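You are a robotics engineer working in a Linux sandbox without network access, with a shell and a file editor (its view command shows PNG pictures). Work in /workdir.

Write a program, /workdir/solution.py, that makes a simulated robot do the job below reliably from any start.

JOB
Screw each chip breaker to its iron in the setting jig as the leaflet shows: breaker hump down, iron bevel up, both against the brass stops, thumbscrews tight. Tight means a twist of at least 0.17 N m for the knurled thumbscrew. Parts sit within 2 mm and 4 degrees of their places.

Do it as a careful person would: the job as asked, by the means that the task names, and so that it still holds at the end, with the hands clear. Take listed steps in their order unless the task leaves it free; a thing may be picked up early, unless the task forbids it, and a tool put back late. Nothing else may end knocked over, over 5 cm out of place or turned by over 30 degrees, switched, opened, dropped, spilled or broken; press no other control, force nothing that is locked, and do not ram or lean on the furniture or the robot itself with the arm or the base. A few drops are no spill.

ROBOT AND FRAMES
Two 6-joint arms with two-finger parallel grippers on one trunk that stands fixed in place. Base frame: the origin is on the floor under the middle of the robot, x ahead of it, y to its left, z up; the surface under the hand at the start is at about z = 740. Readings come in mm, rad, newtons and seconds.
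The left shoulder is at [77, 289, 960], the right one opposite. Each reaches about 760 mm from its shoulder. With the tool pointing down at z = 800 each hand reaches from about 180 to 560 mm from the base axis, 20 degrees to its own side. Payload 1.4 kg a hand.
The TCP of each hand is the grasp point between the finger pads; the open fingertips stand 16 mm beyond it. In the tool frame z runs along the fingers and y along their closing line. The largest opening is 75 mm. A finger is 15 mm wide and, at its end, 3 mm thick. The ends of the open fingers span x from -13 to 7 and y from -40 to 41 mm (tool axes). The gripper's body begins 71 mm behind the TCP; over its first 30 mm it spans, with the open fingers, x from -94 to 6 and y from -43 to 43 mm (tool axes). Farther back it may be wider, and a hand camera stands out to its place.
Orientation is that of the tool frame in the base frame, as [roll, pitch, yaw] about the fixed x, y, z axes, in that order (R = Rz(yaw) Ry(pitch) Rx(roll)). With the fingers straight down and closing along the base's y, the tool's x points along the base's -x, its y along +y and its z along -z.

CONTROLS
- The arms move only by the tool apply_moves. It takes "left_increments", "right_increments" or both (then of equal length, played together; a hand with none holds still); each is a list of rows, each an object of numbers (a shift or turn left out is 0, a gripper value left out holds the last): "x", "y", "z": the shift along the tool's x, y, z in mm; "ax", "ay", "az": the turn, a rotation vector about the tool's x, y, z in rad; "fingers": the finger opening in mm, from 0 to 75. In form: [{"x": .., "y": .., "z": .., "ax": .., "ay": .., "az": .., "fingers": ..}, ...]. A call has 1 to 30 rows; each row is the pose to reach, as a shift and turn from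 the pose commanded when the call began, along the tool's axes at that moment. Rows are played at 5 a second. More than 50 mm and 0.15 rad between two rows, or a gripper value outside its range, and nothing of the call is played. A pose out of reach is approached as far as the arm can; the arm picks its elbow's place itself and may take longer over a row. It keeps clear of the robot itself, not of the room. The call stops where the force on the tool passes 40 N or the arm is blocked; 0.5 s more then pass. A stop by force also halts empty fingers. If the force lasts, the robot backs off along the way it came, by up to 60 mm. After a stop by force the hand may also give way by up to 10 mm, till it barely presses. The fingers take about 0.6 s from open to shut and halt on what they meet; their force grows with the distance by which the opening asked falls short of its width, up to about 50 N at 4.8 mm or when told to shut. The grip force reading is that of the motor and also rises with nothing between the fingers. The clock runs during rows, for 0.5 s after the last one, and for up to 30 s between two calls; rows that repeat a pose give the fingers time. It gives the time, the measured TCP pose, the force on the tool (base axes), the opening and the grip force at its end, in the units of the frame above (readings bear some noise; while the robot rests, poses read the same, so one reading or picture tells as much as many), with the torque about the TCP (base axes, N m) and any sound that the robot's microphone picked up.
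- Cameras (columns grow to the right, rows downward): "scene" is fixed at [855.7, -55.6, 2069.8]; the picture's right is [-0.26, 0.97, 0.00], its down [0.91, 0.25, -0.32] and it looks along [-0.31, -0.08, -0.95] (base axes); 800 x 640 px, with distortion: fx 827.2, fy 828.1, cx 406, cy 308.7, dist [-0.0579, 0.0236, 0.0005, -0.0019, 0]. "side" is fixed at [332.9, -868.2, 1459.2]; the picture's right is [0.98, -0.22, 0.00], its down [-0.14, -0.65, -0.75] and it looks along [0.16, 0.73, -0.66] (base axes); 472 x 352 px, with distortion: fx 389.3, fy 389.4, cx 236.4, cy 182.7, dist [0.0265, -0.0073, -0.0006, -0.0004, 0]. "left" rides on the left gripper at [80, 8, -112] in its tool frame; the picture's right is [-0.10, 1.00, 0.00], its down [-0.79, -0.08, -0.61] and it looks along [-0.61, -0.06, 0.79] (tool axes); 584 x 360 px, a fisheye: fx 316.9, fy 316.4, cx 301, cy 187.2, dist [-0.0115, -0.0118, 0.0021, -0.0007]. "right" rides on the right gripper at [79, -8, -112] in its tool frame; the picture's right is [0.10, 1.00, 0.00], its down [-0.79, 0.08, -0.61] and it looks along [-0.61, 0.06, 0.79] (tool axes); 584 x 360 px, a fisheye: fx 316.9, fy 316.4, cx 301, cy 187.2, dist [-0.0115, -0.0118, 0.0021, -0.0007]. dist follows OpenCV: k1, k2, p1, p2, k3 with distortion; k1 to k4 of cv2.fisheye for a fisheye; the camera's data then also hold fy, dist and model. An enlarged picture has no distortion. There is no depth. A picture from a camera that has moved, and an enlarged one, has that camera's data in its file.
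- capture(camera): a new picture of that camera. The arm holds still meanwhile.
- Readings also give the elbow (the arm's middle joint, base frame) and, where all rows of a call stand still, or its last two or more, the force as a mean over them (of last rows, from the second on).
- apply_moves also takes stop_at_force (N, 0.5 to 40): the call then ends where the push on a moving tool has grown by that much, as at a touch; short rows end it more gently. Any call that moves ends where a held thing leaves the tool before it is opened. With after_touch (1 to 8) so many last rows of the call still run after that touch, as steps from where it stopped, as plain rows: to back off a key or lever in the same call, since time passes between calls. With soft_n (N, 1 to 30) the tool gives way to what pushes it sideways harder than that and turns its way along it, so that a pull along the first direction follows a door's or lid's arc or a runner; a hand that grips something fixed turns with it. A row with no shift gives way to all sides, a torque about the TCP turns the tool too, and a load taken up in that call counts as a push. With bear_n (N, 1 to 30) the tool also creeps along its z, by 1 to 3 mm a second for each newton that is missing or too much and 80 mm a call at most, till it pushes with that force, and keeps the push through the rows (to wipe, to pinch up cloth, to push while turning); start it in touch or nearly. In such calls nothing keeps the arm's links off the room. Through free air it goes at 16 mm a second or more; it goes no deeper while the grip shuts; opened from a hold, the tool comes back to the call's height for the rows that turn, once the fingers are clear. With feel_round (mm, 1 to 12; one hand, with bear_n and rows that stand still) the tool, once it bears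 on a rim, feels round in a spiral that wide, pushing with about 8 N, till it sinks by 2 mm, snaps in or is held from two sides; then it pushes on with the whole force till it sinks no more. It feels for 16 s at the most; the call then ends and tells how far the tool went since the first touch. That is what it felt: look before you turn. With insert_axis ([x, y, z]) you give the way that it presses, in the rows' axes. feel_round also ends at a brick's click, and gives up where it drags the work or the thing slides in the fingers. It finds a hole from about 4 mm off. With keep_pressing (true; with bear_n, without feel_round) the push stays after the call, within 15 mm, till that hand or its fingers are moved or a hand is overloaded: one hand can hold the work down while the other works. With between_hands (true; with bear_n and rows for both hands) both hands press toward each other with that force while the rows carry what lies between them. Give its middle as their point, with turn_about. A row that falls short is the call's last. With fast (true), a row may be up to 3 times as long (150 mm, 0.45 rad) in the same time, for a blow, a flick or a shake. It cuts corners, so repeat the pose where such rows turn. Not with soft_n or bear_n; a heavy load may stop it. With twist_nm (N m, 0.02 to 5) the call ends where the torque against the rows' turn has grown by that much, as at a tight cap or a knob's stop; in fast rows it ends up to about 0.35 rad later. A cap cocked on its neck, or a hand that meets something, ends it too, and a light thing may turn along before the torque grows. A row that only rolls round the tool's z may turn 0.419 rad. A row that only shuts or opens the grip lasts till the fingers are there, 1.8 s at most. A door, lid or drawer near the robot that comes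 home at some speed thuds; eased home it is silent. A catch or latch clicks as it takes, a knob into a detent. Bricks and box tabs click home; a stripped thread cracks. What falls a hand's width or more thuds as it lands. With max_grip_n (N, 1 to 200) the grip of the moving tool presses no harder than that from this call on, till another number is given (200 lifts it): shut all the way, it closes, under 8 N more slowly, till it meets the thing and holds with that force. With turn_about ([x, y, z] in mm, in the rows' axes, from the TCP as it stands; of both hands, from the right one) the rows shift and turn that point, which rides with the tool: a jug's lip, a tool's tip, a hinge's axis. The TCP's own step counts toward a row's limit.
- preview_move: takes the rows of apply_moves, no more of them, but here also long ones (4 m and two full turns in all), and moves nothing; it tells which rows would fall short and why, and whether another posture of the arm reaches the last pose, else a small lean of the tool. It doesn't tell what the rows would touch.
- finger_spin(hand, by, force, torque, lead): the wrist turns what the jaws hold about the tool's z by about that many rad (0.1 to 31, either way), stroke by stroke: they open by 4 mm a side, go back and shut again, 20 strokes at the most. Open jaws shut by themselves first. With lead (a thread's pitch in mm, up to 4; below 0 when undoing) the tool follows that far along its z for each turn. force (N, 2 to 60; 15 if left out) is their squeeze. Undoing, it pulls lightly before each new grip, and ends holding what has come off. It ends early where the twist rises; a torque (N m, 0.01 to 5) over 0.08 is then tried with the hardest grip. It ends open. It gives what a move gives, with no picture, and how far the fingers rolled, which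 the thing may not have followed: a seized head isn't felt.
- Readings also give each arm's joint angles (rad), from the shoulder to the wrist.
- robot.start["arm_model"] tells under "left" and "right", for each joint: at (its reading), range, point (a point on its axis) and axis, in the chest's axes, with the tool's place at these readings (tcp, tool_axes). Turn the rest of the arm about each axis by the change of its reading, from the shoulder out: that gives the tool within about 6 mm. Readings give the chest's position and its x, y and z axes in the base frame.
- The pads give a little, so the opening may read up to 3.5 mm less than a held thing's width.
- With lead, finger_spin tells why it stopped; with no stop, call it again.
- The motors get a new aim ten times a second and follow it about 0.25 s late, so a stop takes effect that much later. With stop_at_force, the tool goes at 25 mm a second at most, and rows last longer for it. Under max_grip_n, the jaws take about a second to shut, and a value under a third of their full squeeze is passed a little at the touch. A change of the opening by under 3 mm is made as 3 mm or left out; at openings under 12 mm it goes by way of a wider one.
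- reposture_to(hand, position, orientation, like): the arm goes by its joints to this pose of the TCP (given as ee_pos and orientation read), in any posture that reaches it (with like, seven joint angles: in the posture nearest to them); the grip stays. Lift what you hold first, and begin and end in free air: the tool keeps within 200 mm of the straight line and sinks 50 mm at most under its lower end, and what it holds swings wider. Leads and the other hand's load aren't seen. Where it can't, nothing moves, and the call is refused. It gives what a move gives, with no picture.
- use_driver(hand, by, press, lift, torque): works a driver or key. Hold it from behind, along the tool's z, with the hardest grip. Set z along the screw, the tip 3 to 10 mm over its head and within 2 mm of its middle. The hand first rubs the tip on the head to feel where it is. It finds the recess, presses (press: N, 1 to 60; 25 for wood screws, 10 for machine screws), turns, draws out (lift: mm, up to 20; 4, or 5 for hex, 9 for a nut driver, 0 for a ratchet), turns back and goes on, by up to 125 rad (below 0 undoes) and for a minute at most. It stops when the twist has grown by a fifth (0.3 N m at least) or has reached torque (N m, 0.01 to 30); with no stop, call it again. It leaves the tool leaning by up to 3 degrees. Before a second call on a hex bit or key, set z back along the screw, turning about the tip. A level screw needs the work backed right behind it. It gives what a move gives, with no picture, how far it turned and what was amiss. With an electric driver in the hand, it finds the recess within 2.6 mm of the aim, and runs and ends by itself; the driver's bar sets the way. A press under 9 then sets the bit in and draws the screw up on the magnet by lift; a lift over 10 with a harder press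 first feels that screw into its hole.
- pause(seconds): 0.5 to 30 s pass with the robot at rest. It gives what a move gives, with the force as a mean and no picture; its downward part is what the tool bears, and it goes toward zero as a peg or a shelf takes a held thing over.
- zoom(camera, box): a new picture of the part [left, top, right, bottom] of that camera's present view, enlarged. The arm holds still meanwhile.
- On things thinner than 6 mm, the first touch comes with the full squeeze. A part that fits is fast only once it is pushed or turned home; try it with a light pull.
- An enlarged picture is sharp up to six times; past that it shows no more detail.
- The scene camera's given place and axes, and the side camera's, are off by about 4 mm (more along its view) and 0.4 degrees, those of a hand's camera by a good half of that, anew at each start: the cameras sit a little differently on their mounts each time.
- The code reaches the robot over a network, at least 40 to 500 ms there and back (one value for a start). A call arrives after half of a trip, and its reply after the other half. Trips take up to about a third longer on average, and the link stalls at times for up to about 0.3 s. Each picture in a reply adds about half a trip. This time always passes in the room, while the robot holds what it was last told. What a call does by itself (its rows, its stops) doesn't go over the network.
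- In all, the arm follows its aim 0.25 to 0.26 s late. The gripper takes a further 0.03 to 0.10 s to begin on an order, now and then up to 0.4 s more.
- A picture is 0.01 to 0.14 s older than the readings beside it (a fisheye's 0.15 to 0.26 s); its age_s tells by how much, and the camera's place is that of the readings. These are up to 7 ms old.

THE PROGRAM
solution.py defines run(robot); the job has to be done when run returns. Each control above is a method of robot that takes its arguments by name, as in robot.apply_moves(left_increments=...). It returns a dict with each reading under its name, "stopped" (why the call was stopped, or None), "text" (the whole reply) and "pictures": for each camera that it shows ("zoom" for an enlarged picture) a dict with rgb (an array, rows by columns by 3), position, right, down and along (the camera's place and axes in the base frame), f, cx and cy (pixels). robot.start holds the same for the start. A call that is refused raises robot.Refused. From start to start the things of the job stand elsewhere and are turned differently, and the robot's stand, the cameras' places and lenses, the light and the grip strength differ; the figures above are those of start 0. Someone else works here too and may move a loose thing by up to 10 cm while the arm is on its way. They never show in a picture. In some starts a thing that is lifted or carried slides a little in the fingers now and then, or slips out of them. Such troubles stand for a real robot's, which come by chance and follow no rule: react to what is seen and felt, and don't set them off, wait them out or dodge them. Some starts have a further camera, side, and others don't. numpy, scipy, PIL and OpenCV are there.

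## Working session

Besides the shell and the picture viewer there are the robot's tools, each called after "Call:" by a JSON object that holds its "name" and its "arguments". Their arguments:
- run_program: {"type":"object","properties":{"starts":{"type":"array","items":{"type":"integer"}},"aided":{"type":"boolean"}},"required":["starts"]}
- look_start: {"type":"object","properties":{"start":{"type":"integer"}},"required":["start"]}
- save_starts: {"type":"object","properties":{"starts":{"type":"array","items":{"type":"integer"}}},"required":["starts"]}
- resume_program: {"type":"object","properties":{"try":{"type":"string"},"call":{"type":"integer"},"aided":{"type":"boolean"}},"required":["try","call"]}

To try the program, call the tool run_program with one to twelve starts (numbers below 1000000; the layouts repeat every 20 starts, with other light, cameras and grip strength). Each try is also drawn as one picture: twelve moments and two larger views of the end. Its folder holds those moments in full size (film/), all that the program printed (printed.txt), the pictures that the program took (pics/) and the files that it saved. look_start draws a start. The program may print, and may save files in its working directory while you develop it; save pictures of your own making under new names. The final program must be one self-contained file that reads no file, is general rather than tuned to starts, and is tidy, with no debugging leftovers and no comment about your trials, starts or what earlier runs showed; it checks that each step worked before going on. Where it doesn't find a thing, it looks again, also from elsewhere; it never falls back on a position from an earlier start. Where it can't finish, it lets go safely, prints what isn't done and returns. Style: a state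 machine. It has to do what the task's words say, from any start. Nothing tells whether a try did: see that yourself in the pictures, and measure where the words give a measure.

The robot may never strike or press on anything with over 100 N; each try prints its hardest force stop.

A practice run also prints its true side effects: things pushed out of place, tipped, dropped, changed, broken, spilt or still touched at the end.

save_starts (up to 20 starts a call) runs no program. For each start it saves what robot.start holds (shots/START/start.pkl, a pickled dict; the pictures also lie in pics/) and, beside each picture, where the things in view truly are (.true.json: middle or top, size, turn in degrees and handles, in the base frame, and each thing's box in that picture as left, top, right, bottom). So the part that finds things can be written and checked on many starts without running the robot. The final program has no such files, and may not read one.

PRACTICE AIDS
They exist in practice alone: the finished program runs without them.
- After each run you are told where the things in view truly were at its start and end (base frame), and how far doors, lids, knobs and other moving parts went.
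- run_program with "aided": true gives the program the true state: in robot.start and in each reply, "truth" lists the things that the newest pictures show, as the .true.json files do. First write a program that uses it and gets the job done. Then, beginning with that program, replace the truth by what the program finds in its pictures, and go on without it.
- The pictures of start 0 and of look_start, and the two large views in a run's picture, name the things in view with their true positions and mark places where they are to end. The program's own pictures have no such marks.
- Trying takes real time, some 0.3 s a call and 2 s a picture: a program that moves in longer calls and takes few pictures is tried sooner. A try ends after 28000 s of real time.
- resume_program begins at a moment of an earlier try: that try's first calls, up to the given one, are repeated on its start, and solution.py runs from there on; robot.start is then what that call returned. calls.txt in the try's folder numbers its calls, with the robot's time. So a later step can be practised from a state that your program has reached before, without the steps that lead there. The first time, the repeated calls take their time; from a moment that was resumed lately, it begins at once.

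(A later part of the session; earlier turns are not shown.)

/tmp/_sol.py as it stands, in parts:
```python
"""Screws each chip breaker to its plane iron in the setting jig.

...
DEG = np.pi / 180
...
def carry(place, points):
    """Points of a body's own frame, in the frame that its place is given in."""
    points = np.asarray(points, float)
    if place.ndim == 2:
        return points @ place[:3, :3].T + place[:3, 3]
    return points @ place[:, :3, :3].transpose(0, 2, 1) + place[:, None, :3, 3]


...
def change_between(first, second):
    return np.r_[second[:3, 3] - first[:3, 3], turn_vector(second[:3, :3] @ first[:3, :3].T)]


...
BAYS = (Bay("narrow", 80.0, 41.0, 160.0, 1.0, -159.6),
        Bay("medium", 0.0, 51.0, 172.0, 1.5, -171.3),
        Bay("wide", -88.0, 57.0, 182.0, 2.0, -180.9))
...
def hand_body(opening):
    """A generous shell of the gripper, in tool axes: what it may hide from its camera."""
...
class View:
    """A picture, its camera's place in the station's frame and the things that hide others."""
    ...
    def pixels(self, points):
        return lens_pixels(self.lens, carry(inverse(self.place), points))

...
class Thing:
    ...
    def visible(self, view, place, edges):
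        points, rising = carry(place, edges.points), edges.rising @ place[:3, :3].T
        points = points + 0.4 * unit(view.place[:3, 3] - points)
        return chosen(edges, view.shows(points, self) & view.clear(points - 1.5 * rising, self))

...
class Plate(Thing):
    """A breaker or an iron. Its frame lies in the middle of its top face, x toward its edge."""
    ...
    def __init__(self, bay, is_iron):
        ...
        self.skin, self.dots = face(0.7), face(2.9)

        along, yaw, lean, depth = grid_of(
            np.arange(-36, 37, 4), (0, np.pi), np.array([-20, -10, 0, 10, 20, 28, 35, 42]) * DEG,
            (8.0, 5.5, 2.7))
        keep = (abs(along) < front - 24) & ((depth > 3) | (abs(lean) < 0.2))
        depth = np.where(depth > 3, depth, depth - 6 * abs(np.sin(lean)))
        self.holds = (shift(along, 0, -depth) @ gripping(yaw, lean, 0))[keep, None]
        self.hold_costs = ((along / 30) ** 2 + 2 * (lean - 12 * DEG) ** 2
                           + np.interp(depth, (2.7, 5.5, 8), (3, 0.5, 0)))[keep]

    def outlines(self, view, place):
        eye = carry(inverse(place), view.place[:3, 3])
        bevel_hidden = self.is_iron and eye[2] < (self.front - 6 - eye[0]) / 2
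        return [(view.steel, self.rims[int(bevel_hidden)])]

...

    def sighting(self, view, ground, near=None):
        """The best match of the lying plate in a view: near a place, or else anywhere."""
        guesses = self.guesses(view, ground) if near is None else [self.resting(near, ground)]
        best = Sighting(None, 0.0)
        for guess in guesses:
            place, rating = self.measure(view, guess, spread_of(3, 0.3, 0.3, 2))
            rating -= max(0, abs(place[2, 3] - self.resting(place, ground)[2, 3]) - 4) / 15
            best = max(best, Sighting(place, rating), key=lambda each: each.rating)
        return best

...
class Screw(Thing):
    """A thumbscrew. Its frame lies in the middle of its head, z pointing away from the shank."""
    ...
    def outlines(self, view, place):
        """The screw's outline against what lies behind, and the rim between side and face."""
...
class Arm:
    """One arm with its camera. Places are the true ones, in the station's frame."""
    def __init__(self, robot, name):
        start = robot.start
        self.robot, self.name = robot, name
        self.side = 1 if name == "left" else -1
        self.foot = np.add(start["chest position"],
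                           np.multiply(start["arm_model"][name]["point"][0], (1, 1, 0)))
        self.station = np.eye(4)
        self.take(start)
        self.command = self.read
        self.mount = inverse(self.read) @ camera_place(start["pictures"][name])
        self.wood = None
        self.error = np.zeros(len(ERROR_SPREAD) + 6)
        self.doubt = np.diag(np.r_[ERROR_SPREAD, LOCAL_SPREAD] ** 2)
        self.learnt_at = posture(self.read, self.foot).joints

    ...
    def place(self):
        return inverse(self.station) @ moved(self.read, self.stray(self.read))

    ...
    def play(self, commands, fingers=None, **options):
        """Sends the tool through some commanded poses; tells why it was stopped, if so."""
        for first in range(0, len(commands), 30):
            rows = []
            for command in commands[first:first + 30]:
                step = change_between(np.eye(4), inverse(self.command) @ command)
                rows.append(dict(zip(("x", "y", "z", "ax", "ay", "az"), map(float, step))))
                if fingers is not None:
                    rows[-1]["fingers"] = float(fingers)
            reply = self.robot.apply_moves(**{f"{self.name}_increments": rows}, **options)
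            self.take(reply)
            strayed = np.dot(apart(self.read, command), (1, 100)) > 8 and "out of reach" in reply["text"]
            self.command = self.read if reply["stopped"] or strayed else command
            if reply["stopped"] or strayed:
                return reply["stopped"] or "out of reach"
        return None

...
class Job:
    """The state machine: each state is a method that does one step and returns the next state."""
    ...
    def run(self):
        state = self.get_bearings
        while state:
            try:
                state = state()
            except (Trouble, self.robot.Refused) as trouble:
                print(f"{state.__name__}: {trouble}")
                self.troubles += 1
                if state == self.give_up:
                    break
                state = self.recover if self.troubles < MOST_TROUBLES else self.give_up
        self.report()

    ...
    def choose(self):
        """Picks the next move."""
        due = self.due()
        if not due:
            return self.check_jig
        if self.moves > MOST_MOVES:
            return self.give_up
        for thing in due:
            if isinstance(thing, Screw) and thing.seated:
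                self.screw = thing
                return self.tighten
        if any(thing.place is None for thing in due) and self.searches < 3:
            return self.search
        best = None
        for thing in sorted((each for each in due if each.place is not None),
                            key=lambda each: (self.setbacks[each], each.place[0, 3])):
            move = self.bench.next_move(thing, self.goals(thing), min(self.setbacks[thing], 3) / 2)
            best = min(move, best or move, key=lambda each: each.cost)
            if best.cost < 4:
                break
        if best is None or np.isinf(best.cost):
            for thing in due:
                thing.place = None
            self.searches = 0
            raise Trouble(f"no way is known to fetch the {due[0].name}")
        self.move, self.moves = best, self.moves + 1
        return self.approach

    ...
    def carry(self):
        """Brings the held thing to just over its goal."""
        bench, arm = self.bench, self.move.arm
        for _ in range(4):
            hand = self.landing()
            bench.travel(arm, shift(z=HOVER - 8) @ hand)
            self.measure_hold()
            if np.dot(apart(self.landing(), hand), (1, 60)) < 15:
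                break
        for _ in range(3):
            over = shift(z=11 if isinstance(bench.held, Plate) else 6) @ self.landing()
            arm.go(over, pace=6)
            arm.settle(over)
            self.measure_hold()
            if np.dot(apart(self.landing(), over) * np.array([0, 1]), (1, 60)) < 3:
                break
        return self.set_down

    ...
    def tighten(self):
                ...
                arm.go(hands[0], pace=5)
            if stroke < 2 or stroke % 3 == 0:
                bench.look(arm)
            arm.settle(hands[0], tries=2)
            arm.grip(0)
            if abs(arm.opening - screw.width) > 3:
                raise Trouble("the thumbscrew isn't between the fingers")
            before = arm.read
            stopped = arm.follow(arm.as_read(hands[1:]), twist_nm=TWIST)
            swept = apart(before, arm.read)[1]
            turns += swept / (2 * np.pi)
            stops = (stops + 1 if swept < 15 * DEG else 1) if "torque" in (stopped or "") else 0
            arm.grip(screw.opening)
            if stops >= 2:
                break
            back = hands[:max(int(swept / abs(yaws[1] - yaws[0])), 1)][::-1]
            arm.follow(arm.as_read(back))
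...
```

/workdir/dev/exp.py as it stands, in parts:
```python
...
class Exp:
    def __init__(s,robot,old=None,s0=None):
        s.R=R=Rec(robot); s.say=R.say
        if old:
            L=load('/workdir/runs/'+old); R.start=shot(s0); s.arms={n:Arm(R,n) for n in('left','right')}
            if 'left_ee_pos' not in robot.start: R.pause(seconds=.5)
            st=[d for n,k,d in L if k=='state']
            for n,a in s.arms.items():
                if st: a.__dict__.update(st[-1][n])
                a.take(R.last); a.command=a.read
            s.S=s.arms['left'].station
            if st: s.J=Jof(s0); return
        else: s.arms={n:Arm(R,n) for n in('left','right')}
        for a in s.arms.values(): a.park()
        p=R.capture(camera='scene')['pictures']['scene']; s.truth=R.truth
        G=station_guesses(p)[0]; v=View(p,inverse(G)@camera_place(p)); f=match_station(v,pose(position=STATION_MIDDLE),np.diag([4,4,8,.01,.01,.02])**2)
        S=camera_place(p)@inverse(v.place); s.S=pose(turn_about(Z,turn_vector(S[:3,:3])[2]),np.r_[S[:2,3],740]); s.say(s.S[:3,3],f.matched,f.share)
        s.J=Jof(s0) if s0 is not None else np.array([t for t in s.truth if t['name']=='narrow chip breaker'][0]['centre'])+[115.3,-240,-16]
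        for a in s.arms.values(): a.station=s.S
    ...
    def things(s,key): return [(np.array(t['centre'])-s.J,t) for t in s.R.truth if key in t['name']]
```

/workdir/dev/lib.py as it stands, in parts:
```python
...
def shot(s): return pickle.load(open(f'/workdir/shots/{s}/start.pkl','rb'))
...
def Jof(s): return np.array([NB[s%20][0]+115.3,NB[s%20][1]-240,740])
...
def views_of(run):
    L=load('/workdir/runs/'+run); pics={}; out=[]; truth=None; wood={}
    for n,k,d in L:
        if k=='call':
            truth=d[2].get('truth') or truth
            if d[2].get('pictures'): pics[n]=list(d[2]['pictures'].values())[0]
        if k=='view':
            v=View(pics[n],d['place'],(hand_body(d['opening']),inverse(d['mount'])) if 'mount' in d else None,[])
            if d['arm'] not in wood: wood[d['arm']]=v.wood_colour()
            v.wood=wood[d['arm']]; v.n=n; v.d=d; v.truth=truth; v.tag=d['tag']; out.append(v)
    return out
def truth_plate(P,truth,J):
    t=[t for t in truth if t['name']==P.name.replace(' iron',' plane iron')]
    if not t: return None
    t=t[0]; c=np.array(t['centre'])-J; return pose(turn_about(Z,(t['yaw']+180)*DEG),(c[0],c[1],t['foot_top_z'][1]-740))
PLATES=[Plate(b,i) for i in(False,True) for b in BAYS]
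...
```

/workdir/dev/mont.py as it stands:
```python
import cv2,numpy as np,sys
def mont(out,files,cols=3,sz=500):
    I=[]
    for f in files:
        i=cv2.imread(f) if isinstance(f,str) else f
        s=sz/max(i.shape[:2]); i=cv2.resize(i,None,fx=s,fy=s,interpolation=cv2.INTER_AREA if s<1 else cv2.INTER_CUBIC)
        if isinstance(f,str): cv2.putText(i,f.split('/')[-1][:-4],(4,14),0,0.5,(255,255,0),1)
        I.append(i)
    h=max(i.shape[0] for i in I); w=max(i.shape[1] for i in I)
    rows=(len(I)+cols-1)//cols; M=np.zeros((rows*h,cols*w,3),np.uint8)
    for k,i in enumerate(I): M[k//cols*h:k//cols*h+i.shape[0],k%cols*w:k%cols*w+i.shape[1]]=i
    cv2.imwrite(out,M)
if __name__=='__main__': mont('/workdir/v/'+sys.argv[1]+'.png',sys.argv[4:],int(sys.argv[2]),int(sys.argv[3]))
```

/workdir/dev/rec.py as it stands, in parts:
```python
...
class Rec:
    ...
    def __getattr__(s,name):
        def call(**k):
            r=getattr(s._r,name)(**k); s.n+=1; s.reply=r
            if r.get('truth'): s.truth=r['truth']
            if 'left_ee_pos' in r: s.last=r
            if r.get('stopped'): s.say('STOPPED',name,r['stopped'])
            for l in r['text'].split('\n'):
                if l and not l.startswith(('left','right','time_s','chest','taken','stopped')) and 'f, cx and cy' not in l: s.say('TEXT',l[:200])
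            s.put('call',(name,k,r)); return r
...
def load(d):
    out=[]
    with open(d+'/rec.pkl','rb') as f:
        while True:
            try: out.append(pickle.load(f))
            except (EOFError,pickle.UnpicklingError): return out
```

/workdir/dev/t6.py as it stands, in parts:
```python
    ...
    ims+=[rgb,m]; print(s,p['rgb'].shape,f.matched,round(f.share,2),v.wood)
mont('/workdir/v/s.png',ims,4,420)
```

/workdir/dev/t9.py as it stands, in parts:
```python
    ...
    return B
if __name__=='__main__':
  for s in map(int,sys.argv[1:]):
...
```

```bash
cd /workdir; df -h . | tail -1; cat > dev/harness.py <<'E'
import os; os.environ['OMP_NUM_THREADS']=os.environ['OPENBLAS_NUM_THREADS']='1'
import lib,pickle,copy,traceback,sys,time,io
from lib import *
cv2.setNumThreads(1)
class Rec2:
    def __init__(s,robot):
        s._r=robot; s.start=robot.start; s.Refused=robot.Refused; s.n=0; s.f=open('rec.pkl','wb'); s.t=open('log.txt','w'); s.truth=robot.start.get('truth') or []; s.t0=time.time(); s.time=0; s.seen={}
    def put(s,kind,data): pickle.dump((s.n,kind,data),s.f); s.f.flush()
    def say(s,*a): print(f'[{s.n} {s.time:.0f}]',*a,file=s.t,flush=True)
    def __getattr__(s,name):
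        def call(**k):
            r=getattr(s._r,name)(**k); s.n+=1; s.time=r.get('time_s',s.time)
            if r.get('truth'): s.truth=r['truth']
            if r.get('stopped'): s.say('STOPPED',r['stopped'][:90])
            for l in r['text'].split('\n'):
                if 'out of reach' in l or l and not l.startswith(('left','right','time_s','chest','taken','stopped','stops so','truth')) and 'f, cx and cy' not in l: s.say('TEXT',l[:160])
            for c,p in (r.get('pictures') or {}).items(): p['n']=s.n; p['cam']=c
            s.put('call',(name,k,{a:b for a,b in r.items() if a not in('pictures','text')})); return r
        return call
def f3(p):
    return '(%.1f %.1f %.1f'%tuple(p[:3,3])+' y%.1f t%.1f@%.0f)'%(np.arctan2(p[1,0],p[0,0])/DEG,np.arccos(np.clip(p[2,2],-1,1))/DEG,np.arctan2(p[1,2],p[0,2])/DEG)
def fh(p):
    return '(%.0f %.0f %.0f'%tuple(p[:3,3])+' yaw%.0f lean%.0f cant%.0f)'%(np.arctan2(-p[0,1],p[1,1])/DEG,np.arcsin(-p[2,0])/DEG,np.arcsin(p[2,1])/DEG)
def tname(t): return t.name.replace('chip breaker','B').replace('iron','I').replace('thumb','')
def meta(v): return dict(lens={k:x for k,x in v.lens.items() if k!='rgb'},place=v.place,hand=v.hand and (getattr(v,'opening',36),v.hand[1]),wood=v.wood,things=[t.place for t in v.things])
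def main(robot,s0=None,resume=None,patch=None):
    R=Rec2(robot); J0=None
    cwd=os.getcwd(); 
    try: s0=int(cwd.split('start')[-1].split('_')[0]) if s0 is None else s0
    except Exception: pass
    if resume:
        R.start=shot(s0%20); job=Job(R); snap=[(n,d) for n,k,d in load('/workdir/runs/'+resume[0]) if k=='snap' and n==resume[1]][-1][1]; R.n=resume[1]
        restore(job,snap); first=snap['state']
    else: job=Job(R); first=None
    B=job.bench; J0=Jof(s0)
    def tru(t,p):
        c=[x for x in R.truth if x['name'].replace('plane ','').replace('knurled ','')==t.name]
        if not c or p is None: return ''
        x=min(c,key=lambda x:np.linalg.norm(x['centre']-J0-p[:3,3])); q=x['centre']-J0
        return 'true(%.0f %.0f %.0f y%.0f t%s top%.0f)'%(*q,x['yaw']+180,x.get('tilt'),x['foot_top_z'][1]-740)
    def wrap(cls,name,after):
        f=getattr(cls,name)
        def g(self,*a,**k):
            r=f(self,*a,**k); after(self,r,*a,**k); return r
        setattr(cls,name,g)
    depth=[0]
    def aft_meas(t,r,view,start,spread):
        if sys._getframe(2).f_code.co_name!='sighting':
            c=change_between(start,r.place); R.say('  measure',tname(t),f3(r.place),'r%.2f'%r.rating,'d',c[:3].round(1),(c[3:]/DEG).round(1),tru(t,r.place)); R.put('measure',dict(view=meta(view),thing=B.things.index(t),start=start,spread=spread,result=tuple(r)))
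    wrap(Thing,'measure',aft_meas)
    def aft_sight(t,r,view,ground,near=None):
        R.say('  sighting',tname(t),'near' if near is not None else 'any',r.place is not None and f3(r.place),'r%.2f'%r.rating,tru(t,r.place)); R.put('sighting',dict(view=meta(view),thing=B.things.index(t),near=near,result=tuple(r)))
    wrap(Plate,'sighting',aft_sight); wrap(Screw,'sighting',aft_sight)
    def aft_view(a,v,*x): v.opening=a.opening
    wrap(Arm,'view',aft_view)
    ms=lib.match_station; last=[None]
    def ms2(*a,**k): last[0]=ms(*a,**k); return last[0]
    lib.match_station=ms2
    ln=Arm.learn
    def learn(a,v):
        b=a.place; m=meta(v); st={k:copy.deepcopy(x) for k,x in a.__dict__.items() if k!='robot'}; ok=ln(a,v); c=change_between(b,a.place); R.say('  learn',a.name[0],'ok' if ok else 'FAIL',last[0].matched,'%.2f'%last[0].share,c[:3].round(1),(c[3:]/DEG).round(1),fh(a.place)); R.put('learn',dict(view=m,arm=st,ok=ok,place=v.place)); return ok
    Arm.learn=learn
    def aft_grip(a,r,o,*x,**k):
        if o==0: R.say('  grip %.1f'%a.opening)
    wrap(Arm,'grip',aft_grip)
    def aft_follow(a,r,reads,fingers=None,**k):
        if 'twist_nm' in k: R.say('  stroke',fh(a.place),'T',a.torque.round(2),'F',a.force.round(0),tru(job.screw,job.screw.place))
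    wrap(Arm,'follow',aft_follow)
    for name in STATES:
        def mk(name,f):
            def g(self):
                m=self.move; t=time.process_time()
                if name in('choose','tighten','carry','set_down','grasp'): R.put('snap',snapshot(job,name))
                R.say(name.upper(),*((tname(m.thing),m.arm.name[0],'c%.1f'%m.cost,fh(m.hand),'->',f3(m.goal),'drag' if m.way is None else '') if name in('approach','grasp','drag') else ()))
                try: return f(self)
                except (Trouble,R.Refused) as e: R.say('TROUBLE',name,str(e)[:200]); raise
            g.__name__=name; setattr(Job,name,g)
        mk(name,getattr(Job,name))
    if first: job.get_bearings=getattr(job,first)
    if patch: patch(job,R)
    try: job.run()
    except Exception: R.say('CRASH',traceback.format_exc()); raise
    R.say('END troubles',job.troubles,'moves',job.moves,'tight',sum(s.tight for s in B.screws),'real %.0f cpu %.0f'%(time.time()-R.t0,time.process_time()))
STATES=[n for n in('get_bearings','choose','search','approach','drag','grasp','carry','set_down','tighten','check_jig','recover','give_up','nudge','turn_over') if hasattr(Job,n)]
class P(pickle.Pickler):
    def persistent_id(s,o): return s.ids.get(id(o))
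class U(pickle.Unpickler):
    def persistent_load(s,k): return s.objs[k]
def objs(job): B=job.bench; return [job,job.robot,B,*B.arms,*B.things,*BAYS,B.breakers,B.irons,B.screws,B.things,B.arms]
def snapshot(job,state):
    O=objs(job); f=io.BytesIO(); p=P(f); p.ids={id(o):i+1 for i,o in enumerate(O)}
    skip=('holds','skin','dots','rims','body','hulls','corners','hold_costs','seat','get_bearings')
    p.dump([{k:v for k,v in o.__dict__.items() if k not in skip} if hasattr(o,'__dict__') and o is not job.robot else None for o in O]); return dict(state=state,data=f.getvalue())
def restore(job,snap):
    O=objs(job); u=U(io.BytesIO(snap['data'])); u.objs={i+1:o for i,o in enumerate(O)}
    for o,d in zip(O,u.load()):
        if d: o.__dict__.update(d)
def rebuild(run,m,things):
    L=dict(m['lens']); L['rgb']=cv2.imread(f"/workdir/runs/{run}/pics/{L['n']:03d}_{L['cam']}.png")[...,::-1]
    for t,p in zip(things,m['things']): t.place=p
    return View(L,m['place'],m['hand'] and (hand_body(m['hand'][0]),m['hand'][1]),things,m['wood'])
def new_things():
    return [Plate(b,True) for b in BAYS][::-1]+[Plate(b,False) for b in BAYS][::-1]+[Screw() for _ in BAYS]
E
cat > solution.py <<'E'
import sys; sys.path.insert(0,'/workdir/dev')
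from harness import main
def run(robot): main(robot)
E
sed -i 's/^exec(compile(_src.*/import os; _p=f"\/tmp\/_sol{abs(hash(len(_src)))}.py"; open(_p,"w").write(_src); exec(compile(_src,_p,"exec"),globals())/; /^open(.\/tmp\/_sol.py/d' dev/lib.py; head -4 dev/lib.py; cd dev; python3 -c "import harness"
```

```text
/dev/vda        252G  2.4G   79G   3% /
import glob,sys,pickle,json,time
_src=''.join(open(f).read() for f in sorted(glob.glob('/workdir/src/[a-z]_*.py')))
import os; _p=f"/tmp/_sol{abs(hash(len(_src)))}.py"; open(_p,"w").write(_src); exec(compile(_src,_p,"exec"),globals())
np.set_printoptions(linewidth=200,suppress=True,precision=2)
```

Call:
{"name": "run_program", "arguments": {"starts": [3], "aided": true}}

```text
start 3: the program ran to its end; ended at 1161 s after 526 calls; force stops 0; side effects: none; picture: runs/019_start3/film.png
truly, at the start (base frame, mm): narrow chip breaker middle [360.0, 160.0, 756.0], turned -90.0 degrees; narrow plane iron middle [450.0, -350.0, 757.0], turned -90.0 degrees; medium chip breaker middle [450.0, 160.0, 756.0], turned -90.0 degrees; medium plane iron middle [270.0, -350.0, 757.0], turned -90.0 degrees; wide chip breaker middle [270.0, 160.0, 756.0], turned -90.0 degrees; wide plane iron middle [359.0, -349.0, 757.0], turned -91.0 degrees; knurled thumbscrew middle [212.0, 70.0, 749.0], turned 26.0 degrees; knurled thumbscrew middle [246.0, -97.0, 748.0], turned -14.0 degrees; knurled thumbscrew middle [240.0, -223.0, 749.0], turned 4.0 degrees; knurled handle bolt middle [460.0, 365.0, 812.0], turned -90.0 degrees; plane knob middle [360.0, 370.0, 774.0], turned -90.0 degrees; plane handle middle [360.0, 456.0, 805.0], turned -90.0 degrees; plane frog middle [245.0, 432.0, 752.0], turned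 -90.0 degrees; chip breaker leaflet middle [654.0, -131.0, 873.0], turned -107.0 degrees
truly, at the end (base frame, mm): narrow chip breaker middle [416.0, 0.0, 764.0], turned -180.0 degrees; narrow plane iron middle [396.0, 0.0, 768.0], turned -180.0 degrees; medium chip breaker middle [420.0, 4.0, 772.0], turned 180.0 degrees; medium plane iron middle [387.0, -6.0, 776.0], turned -172.0 degrees; wide chip breaker middle [415.0, -168.0, 764.0], turned -180.0 degrees; wide plane iron middle [386.0, -168.0, 768.0], turned 180.0 degrees; knurled thumbscrew middle [405.0, -6.0, 782.0], turned 106.0 degrees; knurled thumbscrew middle [246.0, -97.0, 748.0], turned -14.0 degrees; knurled thumbscrew middle [383.0, -8.0, 781.0], turned -79.0 degrees; plane handle middle [360.0, 456.0, 805.0], turned -90.0 degrees; plane frog middle [245.0, 432.0, 752.0], turned -90.0 degrees; plane knob middle [360.0, 370.0, 774.0], turned -90.0 degrees; steel knob ring middle [235.0, 560.0, 744.0], turned -90.0 degrees; knurled handle bolt middle [460.0, 365.0, 812.0], turned -90.0 degrees; grey plane body middle [360.0, 690.0, 776.0], turned -90.0 degrees; end rail middle [430.0, -695.0, 749.0], turned 1.0 degrees
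search: the left arm didn't get there: out of reach
search: the left arm didn't get there: out of reach
search: the left arm didn't get there: out of reach
carry: the thumbscrew can't be made out in the fingers
choose: no way is known to fetch the thumbscrew
search: the left arm didn't get there: out of reach
search: the left arm didn't get there: out of reach
search: the left arm didn't get there: out of reach
grasp: the thumbscrew has moved
choose: no way is known to fetch the thumbscrew
choose: no way is known to fetch the thumbscrew
search: the right arm didn't get there: out of reach
approach: no clear way for the right arm
choose: no way is known to fetch the thumbscrew
search: the left arm didn't get there: out of reach
grasp: the thumbscrew can't be made out in the fingers
search: the left arm didn't get there: out of reach
search: the left arm didn't get there: out of reach
search: the left arm didn't get there: out of reach
choose: no way is known to fetch the thumbscrew
search: the left arm didn't get there: out of reach
search: the left arm didn't get there: out of reach
search: the left arm didn't get there: out of reach
carry: the thumbscrew can't be made out in the fingers
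choose: no way is known to fetch the thumbscrew
Not done: no thumbscrew is tight in the narrow bay; no thumbscrew is tight in the medium bay; no thumbscrew is tight in the wide bay
```

```bash
cd /workdir/runs/019_start3; wc -l log.txt; tail -1 log.txt; sed -n 1,75p log.txt | cut -c1-150
```

```text
466 log.txt
[526 1161] END troubles 25 moves 48 tight 0 real 822 cpu 164
[0 0] GET_BEARINGS
[3 8]   sighting wide I any (-116.4 -268.2 19.0 y89.0 t0.0@-86) r1.00 true(-116 -269 17 y89 t0 top19)
[3 8]   sighting medium I any (-204.9 -269.6 19.0 y90.1 t0.0@-94) r1.00 true(-205 -270 17 y90 t0 top19)
[3 8]   sighting narrow I any (-25.6 -269.6 19.0 y90.0 t0.0@-119) r1.00 true(-25 -270 17 y90 t0 top19)
[3 8]   sighting wide B any (-204.9 237.7 19.0 y90.1 t0.1@90) r1.00 true(-205 240 16 y90 t0 top18)
[3 8]   sighting medium B any (-25.6 238.1 19.0 y89.9 t0.0@92) r1.00 true(-25 240 16 y90 t0 top18)
[3 8]   sighting narrow B any (-115.4 238.4 19.0 y90.0 t0.0@89) r1.00 true(-115 240 16 y90 t0 top18)
[5 18]   learn l ok 732 0.88 [-4.4 12.1  0.3] [ 0.9  0.6 -0.2] (-154 58 169 yaw-30 lean4 cant1)
[7 21]   learn l ok 546 0.90 [ 0.1 -1.6  0.7] [-0.4  0.1 -0.3] (-135 156 125 yaw-60 lean5 cant-0)
[9 25]   learn l ok 691 0.93 [ 1.7  2.6 -0.3] [-0.  -0.1  0.1] (-78 40 125 yaw-105 lean20 cant0)
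[13 40]   learn r ok 710 0.90 [-9.3  4.9  0.5] [ 0.3 -0.8 -0.3] (-148 -49 170 yaw90 lean5 cant-1)
[15 45]   learn r ok 757 0.90 [-2.   1.3  1.2] [ 0.4 -0.2  0.1] (-141 -153 125 yaw31 lean6 cant0)
[17 49]   learn r ok 632 0.89 [-1.  -0.6 -2.7] [-0.3 -0.   0. ] (-98 -7 126 yaw45 lean5 cant-0)
[17 49] CHOOSE
[17 49] APPROACH wide B r c0.1 (-205 233 26 yaw90 lean20 cant0) -> (-59.4 -88.0 26.5 y0.0 t0.0@0) 
[20 55]   learn r ok 111 0.63 [ 3.  -3.  -2.6] [-1.3 -0.1  0.1] (-202 230 54 yaw90 lean18 cant0)
[20 55]   sighting wide B near (-205.2 239.3 19.0 y90.1 t0.2@84) r0.93 true(-205 240 16 y90 t0 top18)
[20 55] GRASP wide B r c0.1 (-205 235 26 yaw90 lean20 cant0) -> (-59.4 -88.0 26.5 y0.0 t0.0@0) 
[22 57]   learn r ok 104 0.62 [ 0.2 -1.   0.2] [-0.4 -0.1  0. ] (-205 233 39 yaw90 lean19 cant-0)
[22 57]   sighting wide B near (-204.9 239.3 19.0 y90.2 t0.3@84) r0.92 true(-205 240 16 y90 t0 top18)
[27 66]   grip 56.3
[29 68]   learn r ok 112 0.63 [-0.6  0.4 -0.1] [-0.1  0.1  0.2] (-206 233 49 yaw90 lean19 cant0)
[29 68]   measure wide B (-205.1 237.0 41.9 y90.2 t1.4@76) r0.91 d [1.3 0.2 0.5] [-0.6  0.1 -0.1] true(-206 238 38 y90 t0 top41)
[29 68] CARRY
[33 77]   learn r ok 323 0.79 [-0.4  0.2 -0.3] [ 0.4 -0.3  0.1] (-64 -86 56 yaw0 lean21 cant0)
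[33 77]   measure wide B (-59.7 -87.8 49.1 y0.1 t0.6@-127) r0.74 d [ 0.4 -0.  -0.4] [ 0.  -0.2  0. ] true(-60 -88 47 y0 t1 top51)
[38 84]   learn r ok 262 0.74 [-0.1 -0.5 -0.3] [ 0.  -0.1 -0. ] (-63 -87 45 yaw0 lean20 cant0)
[38 84]   measure wide B (-58.5 -88.1 37.5 y0.2 t0.4@-63) r0.94 d [-0.1  0.1  0. ] [0.2 0.3 0.1] true(-59 -88 36 y0 t0 top39)
[38 84] SET_DOWN
[47 100]   learn r ok 263 0.75 [ 0.5 -0.7  0.2] [ 0. -0. -0.] (-60 -87 51 yaw-0 lean22 cant-0)
[47 100]   sighting wide B near (-60.1 -88.0 26.4 y-0.0 t0.0@37) r0.92 true(-60 -88 24 y360 t0 top26)
[47 100] CHOOSE
[47 100] APPROACH narrow B r c0.4 (-115 226 26 yaw90 lean20 cant0) -> (-59.4 80.0 26.5 y0.0 t0.0@0) 
[51 108]   learn r ok 188 0.64 [-0.2 -1.7  1.4] [-0.6 -0.1  0.1] (-115 224 59 yaw90 lean20 cant-0)
[51 108]   sighting narrow B near (-114.6 239.0 18.9 y90.2 t0.2@89) r0.94 true(-115 240 16 y90 t0 top18)
[51 108] GRASP narrow B r c0.4 (-115 227 26 yaw90 lean20 cant0) -> (-59.4 80.0 26.5 y0.0 t0.0@0) 
[53 111]   learn r ok 182 0.66 [ 0.  -0.7  0.4] [-0.3 -0.2  0. ] (-115 225 40 yaw90 lean19 cant0)
[53 111]   sighting narrow B near (-114.6 239.0 18.9 y90.2 t0.3@89) r0.95 true(-115 240 16 y90 t0 top18)
[59 122]   grip 40.3
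[61 124]   learn r ok 210 0.65 [-1.5  0.8 -0.9] [-0.3  0.1  0.2] (-116 227 48 yaw90 lean19 cant0)
[61 124]   measure narrow B (-115.3 240.0 42.3 y90.4 t1.0@98) r0.87 d [1.3 0.9 0.5] [-0.7 -0.1 -0.2] true(-116 241 39 y90 t0 top42)
[61 124] CARRY
[65 133]   learn r ok 360 0.72 [-1.9  0.8 -0.6] [ 0.2 -0.4  0.1] (-74 82 55 yaw0 lean21 cant0)
[65 133]   measure narrow B (-60.0 81.1 49.4 y-0.2 t0.3@-114) r0.92 d [ 0.6 -0.1 -0.3] [ 0.1 -0.  -0.2] true(-60 81 47 y0 t1 top50)
[70 139]   learn r ok 319 0.67 [-0.3 -0.4 -0.5] [-0.   0.1 -0.1] (-73 81 42 yaw0 lean20 cant-0)
[70 139]   measure narrow B (-59.5 79.2 36.1 y0.0 t0.0@-88) r0.92 d [-0.   0.   0.1] [ 0.2 -0.   0.2] true(-60 79 34 y360 t0 top37)
[70 139] SET_DOWN
[79 155]   learn r ok 301 0.67 [ 0.9 -0.9 -0. ] [ 0.  -0.1 -0.1] (-69 82 48 yaw0 lean21 cant0)
[79 155]   sighting narrow B near (-59.6 80.3 26.5 y0.1 t0.0@70) r0.93 true(-59 80 24 y0 t0 top26)
[79 155] CHOOSE
[79 155] APPROACH medium B l c1.0 (-26 232 27 yaw90 lean10 cant-0) -> (-59.4 0.0 26.5 y0.0 t0.0@0) 
[84 171]   learn l ok 213 0.69 [-1.6  1.   1.7] [-2.2 -0.6 -0. ] (-29 233 59 yaw90 lean8 cant-0)
[84 171]   sighting medium B near (-26.4 239.2 18.8 y89.9 t0.5@91) r0.94 true(-25 240 16 y90 t0 top18)
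[84 171] GRASP medium B l c1.0 (-26 234 27 yaw90 lean10 cant-0) -> (-59.4 0.0 26.5 y0.0 t0.0@0) 
[86 174]   learn l ok 183 0.69 [-0.4 -0.9  0.4] [-0.4 -0.  -0. ] (-26 233 42 yaw90 lean9 cant-0)
[86 174]   sighting medium B near (-26.7 239.3 18.8 y89.8 t0.6@92) r0.94 true(-25 240 16 y90 t0 top18)
[93 185]   grip 50.5
[95 188]   learn l ok 215 0.72 [ 0.2 -0.2 -0.2] [-0.2 -0.  -0.1] (-26 234 49 yaw90 lean9 cant-0)
[95 188]   measure medium B (-25.4 240.1 41.3 y90.1 t2.4@96) r0.90 d [ 0.8  0.7 -0.3] [-1.6 -0.2  0.3] true(-23 240 39 y90 t0 top42)
[95 188] CARRY
[99 196]   learn l ok 317 0.77 [-0.4  0.5 -0.1] [ 0.8 -0.9  0.1] (-67 1 56 yaw-0 lean12 cant1)
[99 196]   measure medium B (-59.8 0.2 48.0 y0.1 t1.0@-134) r0.93 d [ 0.2 -0.1 -0.3] [-0.1  0.  -0.1] true(-59 0 46 y0 t1 top49)
[104 203]   learn l ok 290 0.75 [-1.5 -1.  -0.4] [ 0.1 -0.1 -0.2] (-68 0 45 yaw-0 lean12 cant0)
[104 203]   measure medium B (-60.5 -0.7 36.9 y-0.2 t0.3@138) r0.88 d [ 0.1 -0.   0. ] [-0.3 -0.1 -0.2] true(-60 -1 35 y360 t0 top37)
[104 203] SET_DOWN
[113 218]   learn l ok 299 0.76 [ 0.8  0.7 -0.1] [-0.   0.   0.1] (-64 0 51 yaw-0 lean12 cant0)
[113 218]   sighting medium B near (-59.4 0.2 26.5 y-0.1 t0.0@174) r0.93 true(-59 0 24 y360 t0 top26)
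[113 218] CHOOSE
[113 218] CHECK_JIG
[117 228]   measure narrow B (-59.4 80.2 26.5 y0.1 t0.0@23) r0.92 d [ 0.   0.2 -0. ] [-0.   0.   0.1] true(-59 80 24 y0 t0 top26)
[117 228]   measure medium B (-59.3 0.2 26.5 y-0.1 t0.0@8) r0.94 d [ 0.1  0.2 -0. ] [-0.   0.  -0.1] true(-59 0 24 y360 t0 top26)
[117 228]   measure wide B (-59.7 -87.9 26.5 y-0.0 t0.0@110) r0.92 d [-0.3  0.1 -0. ] [-0. -0. -0.] true(-60 -88 24 y360 t0 top26)
[117 228] CHOOSE
[117 228] APPROACH medium I r c3.2 (-205 -259 33 yaw90 lean10 cant-0) -> (-84.9 0.0 29.5 y0.0 t0.0@0) 
[119 240]   learn r ok 216 0.79 [-1.2 -2.8  1.9] [ 0.4  0.3 -0.2] (-205 -262 65 yaw90 lean11 cant1)
```

```bash
cd /workdir/runs/019_start3; cat > /workdir/dev/lg <<'E'
#!/bin/bash
# lg RUN FROM TO [pattern-to-drop]
awk -v a=$2 -v b=$3 '{n=substr($1,2)+0; if(n>=a&&n<=b)print}' /workdir/runs/$1*/log.txt | grep -v "${4:-learn . ok\|CHOOSE$}" | cut -c1-${W:-165}
E
chmod +x /workdir/dev/lg; /workdir/dev/lg 019 118 215 'learn . ok\|CHOOSE$\|CARRY\|measure\|GRASP' | grep -v 'sighting.*I near.* 1[89]\.[0-9] y' | head -30; /workdir/dev/lg 019 215 300
```

```text
[128 255]   grip 50.2
[139 272] SET_DOWN
[147 287]   sighting medium I near (-86.2 0.3 29.4 y-0.0 t0.0@19) r0.86 true(-85 0 28 y0 t0 top29)
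[147 287] APPROACH wide I r c1.4 (-117 -298 27 yaw89 lean10 cant0) -> (-89.4 -88.0 29.5 y0.0 t0.0@0) 
[160 310]   grip 56.5
[168 324] SET_DOWN
[177 339]   sighting wide I near (-89.4 -88.3 29.4 y-0.1 t0.0@0) r0.75 true(-89 -88 28 y360 t0 top29)
[177 339] APPROACH narrow I r c3.0 (-26 -267 33 yaw90 lean10 cant-0) -> (-79.4 80.0 29.5 y0.0 t0.0@0) 
[189 371]   grip 40.0
[199 388] SET_DOWN
[208 403]   sighting narrow I near (-79.6 79.9 29.4 y-0.1 t0.1@-4) r0.93 true(-79 80 28 y0 t0 top29)
[208 403] CHECK_JIG
[212 412] SEARCH
[214 418]   sighting screw any (-261.9 149.6 11.0 y87.4 t44.1@87) r0.89 true(-263 150 9 y206 t0 top17)
[214 418]   sighting screw any (-233.5 -17.7 11.1 y91.2 t44.8@92) r0.53 true(-229 -17 8 y166 t44 top24)
[214 418]   sighting screw any (-233.5 -17.7 11.1 y91.2 t44.8@92) r0.53 true(-229 -17 8 y166 t44 top24)
[215 422] TEXT left hand out of reach, approached as far as the arm can: row 2 (row 2: the arm would meet the robot's body; short by 15.0 mm and 0.035 rad)
[215 422] TROUBLE search the left arm didn't get there: out of reach
[215 422] RECOVER
[215 422] TEXT left hand out of reach, approached as far as the arm can: row 2 (row 2: the arm would meet the robot's body; short by 15.0 mm and 0.035 rad)
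[215 422] TROUBLE search the left arm didn't get there: out of reach
[215 422] RECOVER
[217 426] SEARCH
[218 427] TEXT left hand out of reach, approached as far as the arm can: row 1 (row 1: the arm would meet the robot's body; short by 4.0 mm and 0.052 rad)
[218 427] TROUBLE search the left arm didn't get there: out of reach
[218 427] RECOVER
[218 427] SEARCH
[220 429]   sighting screw any (-233.8 -144.5 11.3 y-106.8 t90.0@69) r0.39 true(-235 -143 9 y184 t0 top17)
[220 429]   sighting screw any (-233.8 -144.5 11.3 y-106.8 t90.0@69) r0.39 true(-235 -143 9 y184 t0 top17)
[221 433] TEXT left hand out of reach, approached as far as the arm can: row 4 (row 4: the arm would meet the robot's body; short by 27.0 mm and 0.052 rad)
[221 433] TROUBLE search the left arm didn't get there: out of reach
[221 433] RECOVER
[221 433] APPROACH screw l c4.2 (-257 151 25 yaw-70 lean2 cant-21) -> (-75.4 80.0 38.0 y0.0 t0.0@0) 
[224 437]   sighting screw near (-262.7 150.2 12.0 y0.0 t0.0@87) r0.87 true(-263 150 9 y206 t0 top17)
[224 437] APPROACH screw l c0.0 (-260 149 23 yaw-20 lean-7 cant-0) -> (-75.4 0.0 38.0 y0.0 t0.0@0) 
[227 442]   sighting screw near (-262.7 150.5 12.0 y0.0 t0.3@149) r0.84 true(-263 150 9 y206 t0 top17)
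[227 442] GRASP screw l c0.0 (-261 150 23 yaw-20 lean-7 cant-0) -> (-75.4 0.0 38.0 y0.0 t0.0@0) 
[230 446]   sighting screw near (-262.6 149.7 11.9 y-0.0 t0.1@43) r0.85 true(-263 150 9 y206 t0 top17)
[237 459]   grip 21.2
[240 462]   measure screw (-260.5 149.3 37.8 y-0.2 t1.1@111) r0.76 d [ 1.1 -1.2 -0.2] [-0.6 -1.   0. ] true(-262 148 35 y206 t0 top44)
[240 462] CARRY
[245 471]   measure screw (-74.5 0.7 58.5 y80.4 t1.7@-102) r0.27 d [-0.2  1.  -0.4] [0. 0. 0.] true(-74 0 53 y286 t0 top62)
[245 471]   measure screw (-73.9 1.6 56.0 y80.5 t9.0@-118) r0.24 d [ 0.4  1.9 -2.9] [ 6.3 -3.8 -0.1] true(-74 0 53 y286 t0 top62)
[245 471] TROUBLE carry the thumbscrew can't be made out in the fingers
[245 471] RECOVER
[248 479] TROUBLE choose no way is known to fetch the thumbscrew
[248 479] RECOVER
[248 479] SEARCH
[249 484] TEXT left hand out of reach, approached as far as the arm can: row 19 (row 19: the arm would meet the robot's body; short by 8.0 mm and 0.052 rad)
[249 484] TROUBLE search the left arm didn't get there: out of reach
[249 484] RECOVER
[249 484] SEARCH
[251 486]   sighting screw any (-234.4 -144.6 11.2 y-67.7 t46.7@-68) r0.76 true(-235 -143 9 y184 t0 top17)
[251 486]   sighting screw any (-79.5 1.8 41.4 y-57.3 t45.0@-54) r0.58 true(-75 0 34 y286 t0 top43)
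[251 486]   sighting screw any (-79.5 1.8 41.4 y-57.3 t45.0@-54) r0.58 true(-75 0 34 y286 t0 top43)
[252 491] TEXT left hand out of reach, approached as far as the arm can: row 5 (row 5: the arm would meet the robot's body; short by 11.0 mm and 0.017 rad)
[252 491] TROUBLE search the left arm didn't get there: out of reach
[252 491] RECOVER
[252 491] SEARCH
[253 492] TEXT left hand out of reach, approached as far as the arm can: row 1 (row 1: the arm would meet the robot's body; short by 16.0 mm and 0.017 rad)
[253 492] TROUBLE search the left arm didn't get there: out of reach
[253 492] RECOVER
[253 492] APPROACH screw r c5.0 (-234 -150 25 yaw-54 lean-14 cant14) -> (-75.4 80.0 38.0 y0.0 t0.0@0) 
[258 506]   sighting screw near (-232.6 -143.8 10.9 y-132.8 t43.9@-132) r0.78 true(-235 -143 9 y184 t0 top17)
[258 506] APPROACH screw r c6.1 (-229 -143 23 yaw40 lean-9 cant7) -> (-240.0 150.0 11.4 y-90.0 t45.0@-90) 
[261 514]   sighting screw near (-235.4 -142.6 12.0 y-0.0 t0.4@-137) r0.88 true(-235 -143 9 y184 t0 top17)
[261 514] GRASP screw r c0.1 (-233 -141 23 yaw30 lean-7 cant0) -> (-75.4 80.0 38.0 y0.0 t0.0@0) 
[264 518]   sighting screw near (-233.9 -143.8 5.0 y-179.7 t178.7@88) r0.87 true(-235 -143 9 y184 t0 top17)
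[264 518] TROUBLE grasp the thumbscrew has moved
[264 518] RECOVER
[266 524] TROUBLE choose no way is known to fetch the thumbscrew
[266 524] RECOVER
[266 524] SEARCH
[268 529]   sighting screw any (-231.5 -17.8 11.0 y135.7 t44.1@136) r0.87 true(-229 -17 8 y166 t44 top24)
[268 529]   sighting screw any (-230.4 -151.0 5.0 y180.0 t180.0@-64) r0.84 true(-235 -143 9 y184 t0 top17)
[268 529]   sighting screw any False r0.00 
[270 534]   sighting screw any (-75.6 -4.2 40.2 y-67.5 t89.9@-66) r0.65 true(-75 0 34 y286 t0 top43)
[270 534] APPROACH screw r c5.3 (-74 -8 51 yaw-66 lean-15 cant-0) -> (-240.0 150.0 11.4 y90.0 t45.0@90) 
[274 546]   sighting screw near (-73.7 -1.1 35.1 y180.0 t180.0@-47) r0.78 true(-75 0 34 y286 t0 top43)
[274 546] TROUBLE choose no way is known to fetch the thumbscrew
[274 546] RECOVER
[276 556] SEARCH
[277 559] TEXT right hand out of reach, approached as far as the arm can: row 11 (row 11: the arm would meet the robot's body; short by 9.0 mm and 0.035 rad)
[277 559] TROUBLE search the right arm didn't get there: out of reach
[277 559] RECOVER
[277 559] SEARCH
[279 562]   sighting screw any (-233.1 -149.7 5.0 y-180.0 t179.9@-84) r0.87 true(-235 -143 9 y184 t0 top17)
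[279 562]   sighting screw any (-231.4 -16.7 11.0 y26.2 t43.8@27) r0.77 true(-229 -17 8 y166 t44 top24)
[279 562]   sighting screw any False r0.00 
[281 568]   sighting screw any False r0.00 
[283 572]   learn r FAIL 298 0.28 [0. 0. 0.] [0. 0. 0.] (-297 9 112 yaw-15 lean20 cant0)
[283 572]   sighting screw any (-82.8 -1.8 37.5 y72.6 t90.2@-107) r0.52 true(-75 0 34 y286 t0 top43)
[285 577]   sighting screw any (-74.7 0.6 39.0 y31.4 t45.2@34) r0.76 true(-75 0 34 y286 t0 top43)
[285 577] APPROACH screw l c0.8 (-72 3 50 yaw-147 lean23 cant1) -> (-75.4 0.0 38.0 y0.0 t0.0@0) 
[291 595]   sighting screw near (-78.9 -1.7 34.4 y-0.1 t0.7@30) r0.70 true(-75 0 34 y286 t0 top43)
[291 595] APPROACH screw r c0.3 (-78 -6 47 yaw-80 lean-15 cant-1) -> (-75.4 80.0 38.0 y0.0 t0.0@0) 
[297 614]   sighting screw near (-73.8 -1.6 34.5 y0.5 t0.4@73) r0.77 true(-75 0 34 y286 t0 top43)
[297 614] APPROACH screw l c0.1 (-73 -1 46 yaw60 lean-0 cant-0) -> (-75.4 80.0 38.0 y0.0 t0.0@0) 
```

```bash
cd /workdir/dev; cat > sv.py <<'E'
from harness import *
def crop(v,t,place,sz=260,rad=24,chan=None):
    c=v.pixels(place[:3,3]); h=rad*v.lens['f']/np.linalg.norm(place[:3,3]-v.place[:3,3]); k=sz/(2*h)
    M=np.array([[k,0,sz/2-k*c[0]],[0,k,sz/2-k*c[1]]])
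    src=v.lens['rgb'][...,::-1].copy() if chan is None else cv2.cvtColor(np.uint8(np.clip(80+2.5*chan,0,255)),cv2.COLOR_GRAY2BGR)
    im=cv2.warpAffine(src,M,(sz,sz),flags=cv2.INTER_CUBIC)
    if t is not None:
        for ch,e in t.outlines(v,place):
            for u in v.pixels(carry(place,t.visible(v,place,e).points))@M[:,:2].T+M[:,2]: cv2.circle(im,(int(u[0]*16),int(u[1]*16)),14,(0,255,0) if ch.ndim==2 else (255,0,255),-1,cv2.LINE_AA,4)
    return im
if __name__=='__main__':
    run=os.path.basename(glob.glob('/workdir/runs/'+sys.argv[1]+'*')[0]); ns=list(map(int,sys.argv[2:])); TH=new_things(); ims=[]; seen=set()
    for n,k,d in load('/workdir/runs/'+run):
        if k in('measure','sighting') and n in ns and d['result'][0] is not None:
            key=(n,*np.round(d['result'][0][:2,3]/15))
            if key in seen: continue
            seen.add(key); v=rebuild(run,d['view'],TH); t=TH[d['thing']]; p=d['result'][0]; rad=24 if isinstance(t,Screw) else 90
            a=crop(v,t,p,rad=rad); cv2.putText(a,f"{n} r{d['result'][1]:.2f}",(2,14),0,.5,(255,255,0),1); ims.append(np.vstack([a,crop(v,None,p,rad=rad,chan=np.float32(v.brass if isinstance(t,Screw) else v.steel))]))
    mont('/workdir/v/s.png',ims,6,520)
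E
python3 sv.py 019_ 214 220 224 240 245 251 258 264 274 297
```

```text
[ WARN:0@0.334] global loadsave.cpp:275 findDecoder imread_('/workdir/runs/019_start3/pics/214_left.png'): can't open/read file: check file path/integrity
Traceback (most recent call last):
  File "/workdir/dev/sv.py", line 17, in <module>
    seen.add(key); v=rebuild(run,d['view'],TH); t=TH[d['thing']]; p=d['result'][0]; rad=24 if isinstance(t,Screw) else 90
                     ~~~~~~~^^^^^^^^^^^^^^^^^^
  File "/workdir/dev/harness.py", line 99, in rebuild
    L=dict(m['lens']); L['rgb']=cv2.imread(f"/workdir/runs/{run}/pics/{L['n']:03d}_{L['cam']}.png")[...,::-1]
                                ~~~~~~~~~~~~~~~~~~~~~~~~~~~~~~~~~~~~~~~~~~~~~~~~~~~~~~~~~~~~~~~~~~~^^^^^^^^^^
TypeError: 'NoneType' object is not subscriptable
```

View /workdir/v/s.png

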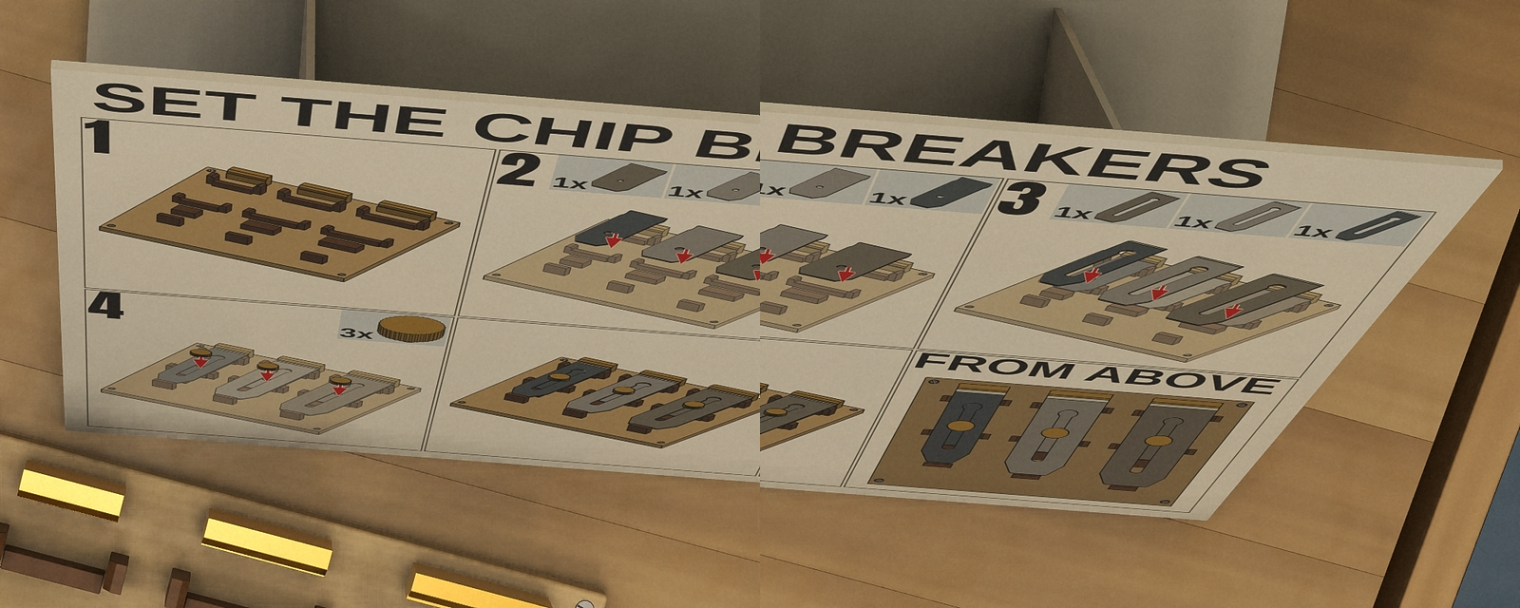

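```bash
cd /workdir/runs/019_start3; ls pics/*.png | wc -l; ls pics/*.png | xargs -n1 basename | sed -n '5,14p;100,106p' | tr '\n' ' '; ls pics/*.png | tail -1; sed -n '1,6p;212,216p' calls.txt | cut -c1-120
```

```text
178
004_scene.png 007_left.png 009_left.png 012_left.png 018_right.png 020_right.png 023_right.png 027_right.png 029_right.png 038_right.png 391_zoom.png 393_left.png 394_zoom.png 396_left.png 397_zoom.png 401_right.png 402_zoom.png pics/577_zoom.png
1 3.8 s apply_moves
2 8.5 s apply_moves
3 8.8 s capture
4 17.5 s apply_moves
5 17.9 s capture
6 21.2 s apply_moves
212 412.6 s zoom
213 418.1 s apply_moves
214 418.5 s capture
215 422.2 s apply_moves
216 424.1 s apply_moves
```

```bash
cd /workdir/dev; python3 - <<'E'
import re
s=open('harness.py').read()
s=s.replace("p['n']=s.n; p['cam']=c","p['n']=s.n; os.makedirs('im',exist_ok=True); cv2.imwrite(f'im/{s.n:03d}.png',p['rgb'][...,::-1],[cv2.IMWRITE_PNG_COMPRESSION,1])")
s=s.replace('''pics/{L['n']:03d}_{L['cam']}.png''','''im/{L['n']:03d}.png''')
open('harness.py','w').write(s)
import glob,os
from rec import load
d='/workdir/runs/019_start3'; ns=[n for n,k,x in load(d) if k=='call' and x[0] in('capture','zoom')]; fs=sorted(f for f in glob.glob(d+'/pics/*.png') if '/000_' not in f); print(len(ns),len(fs)); os.makedirs(d+'/im',exist_ok=True)
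for n,f in zip(ns,fs): os.link(f,f'{d}/im/{n:03d}.png')
E
python3 sv.py 019_ 214 220 224 240 245 251 258 264 274 297
```

```text
174 174
```

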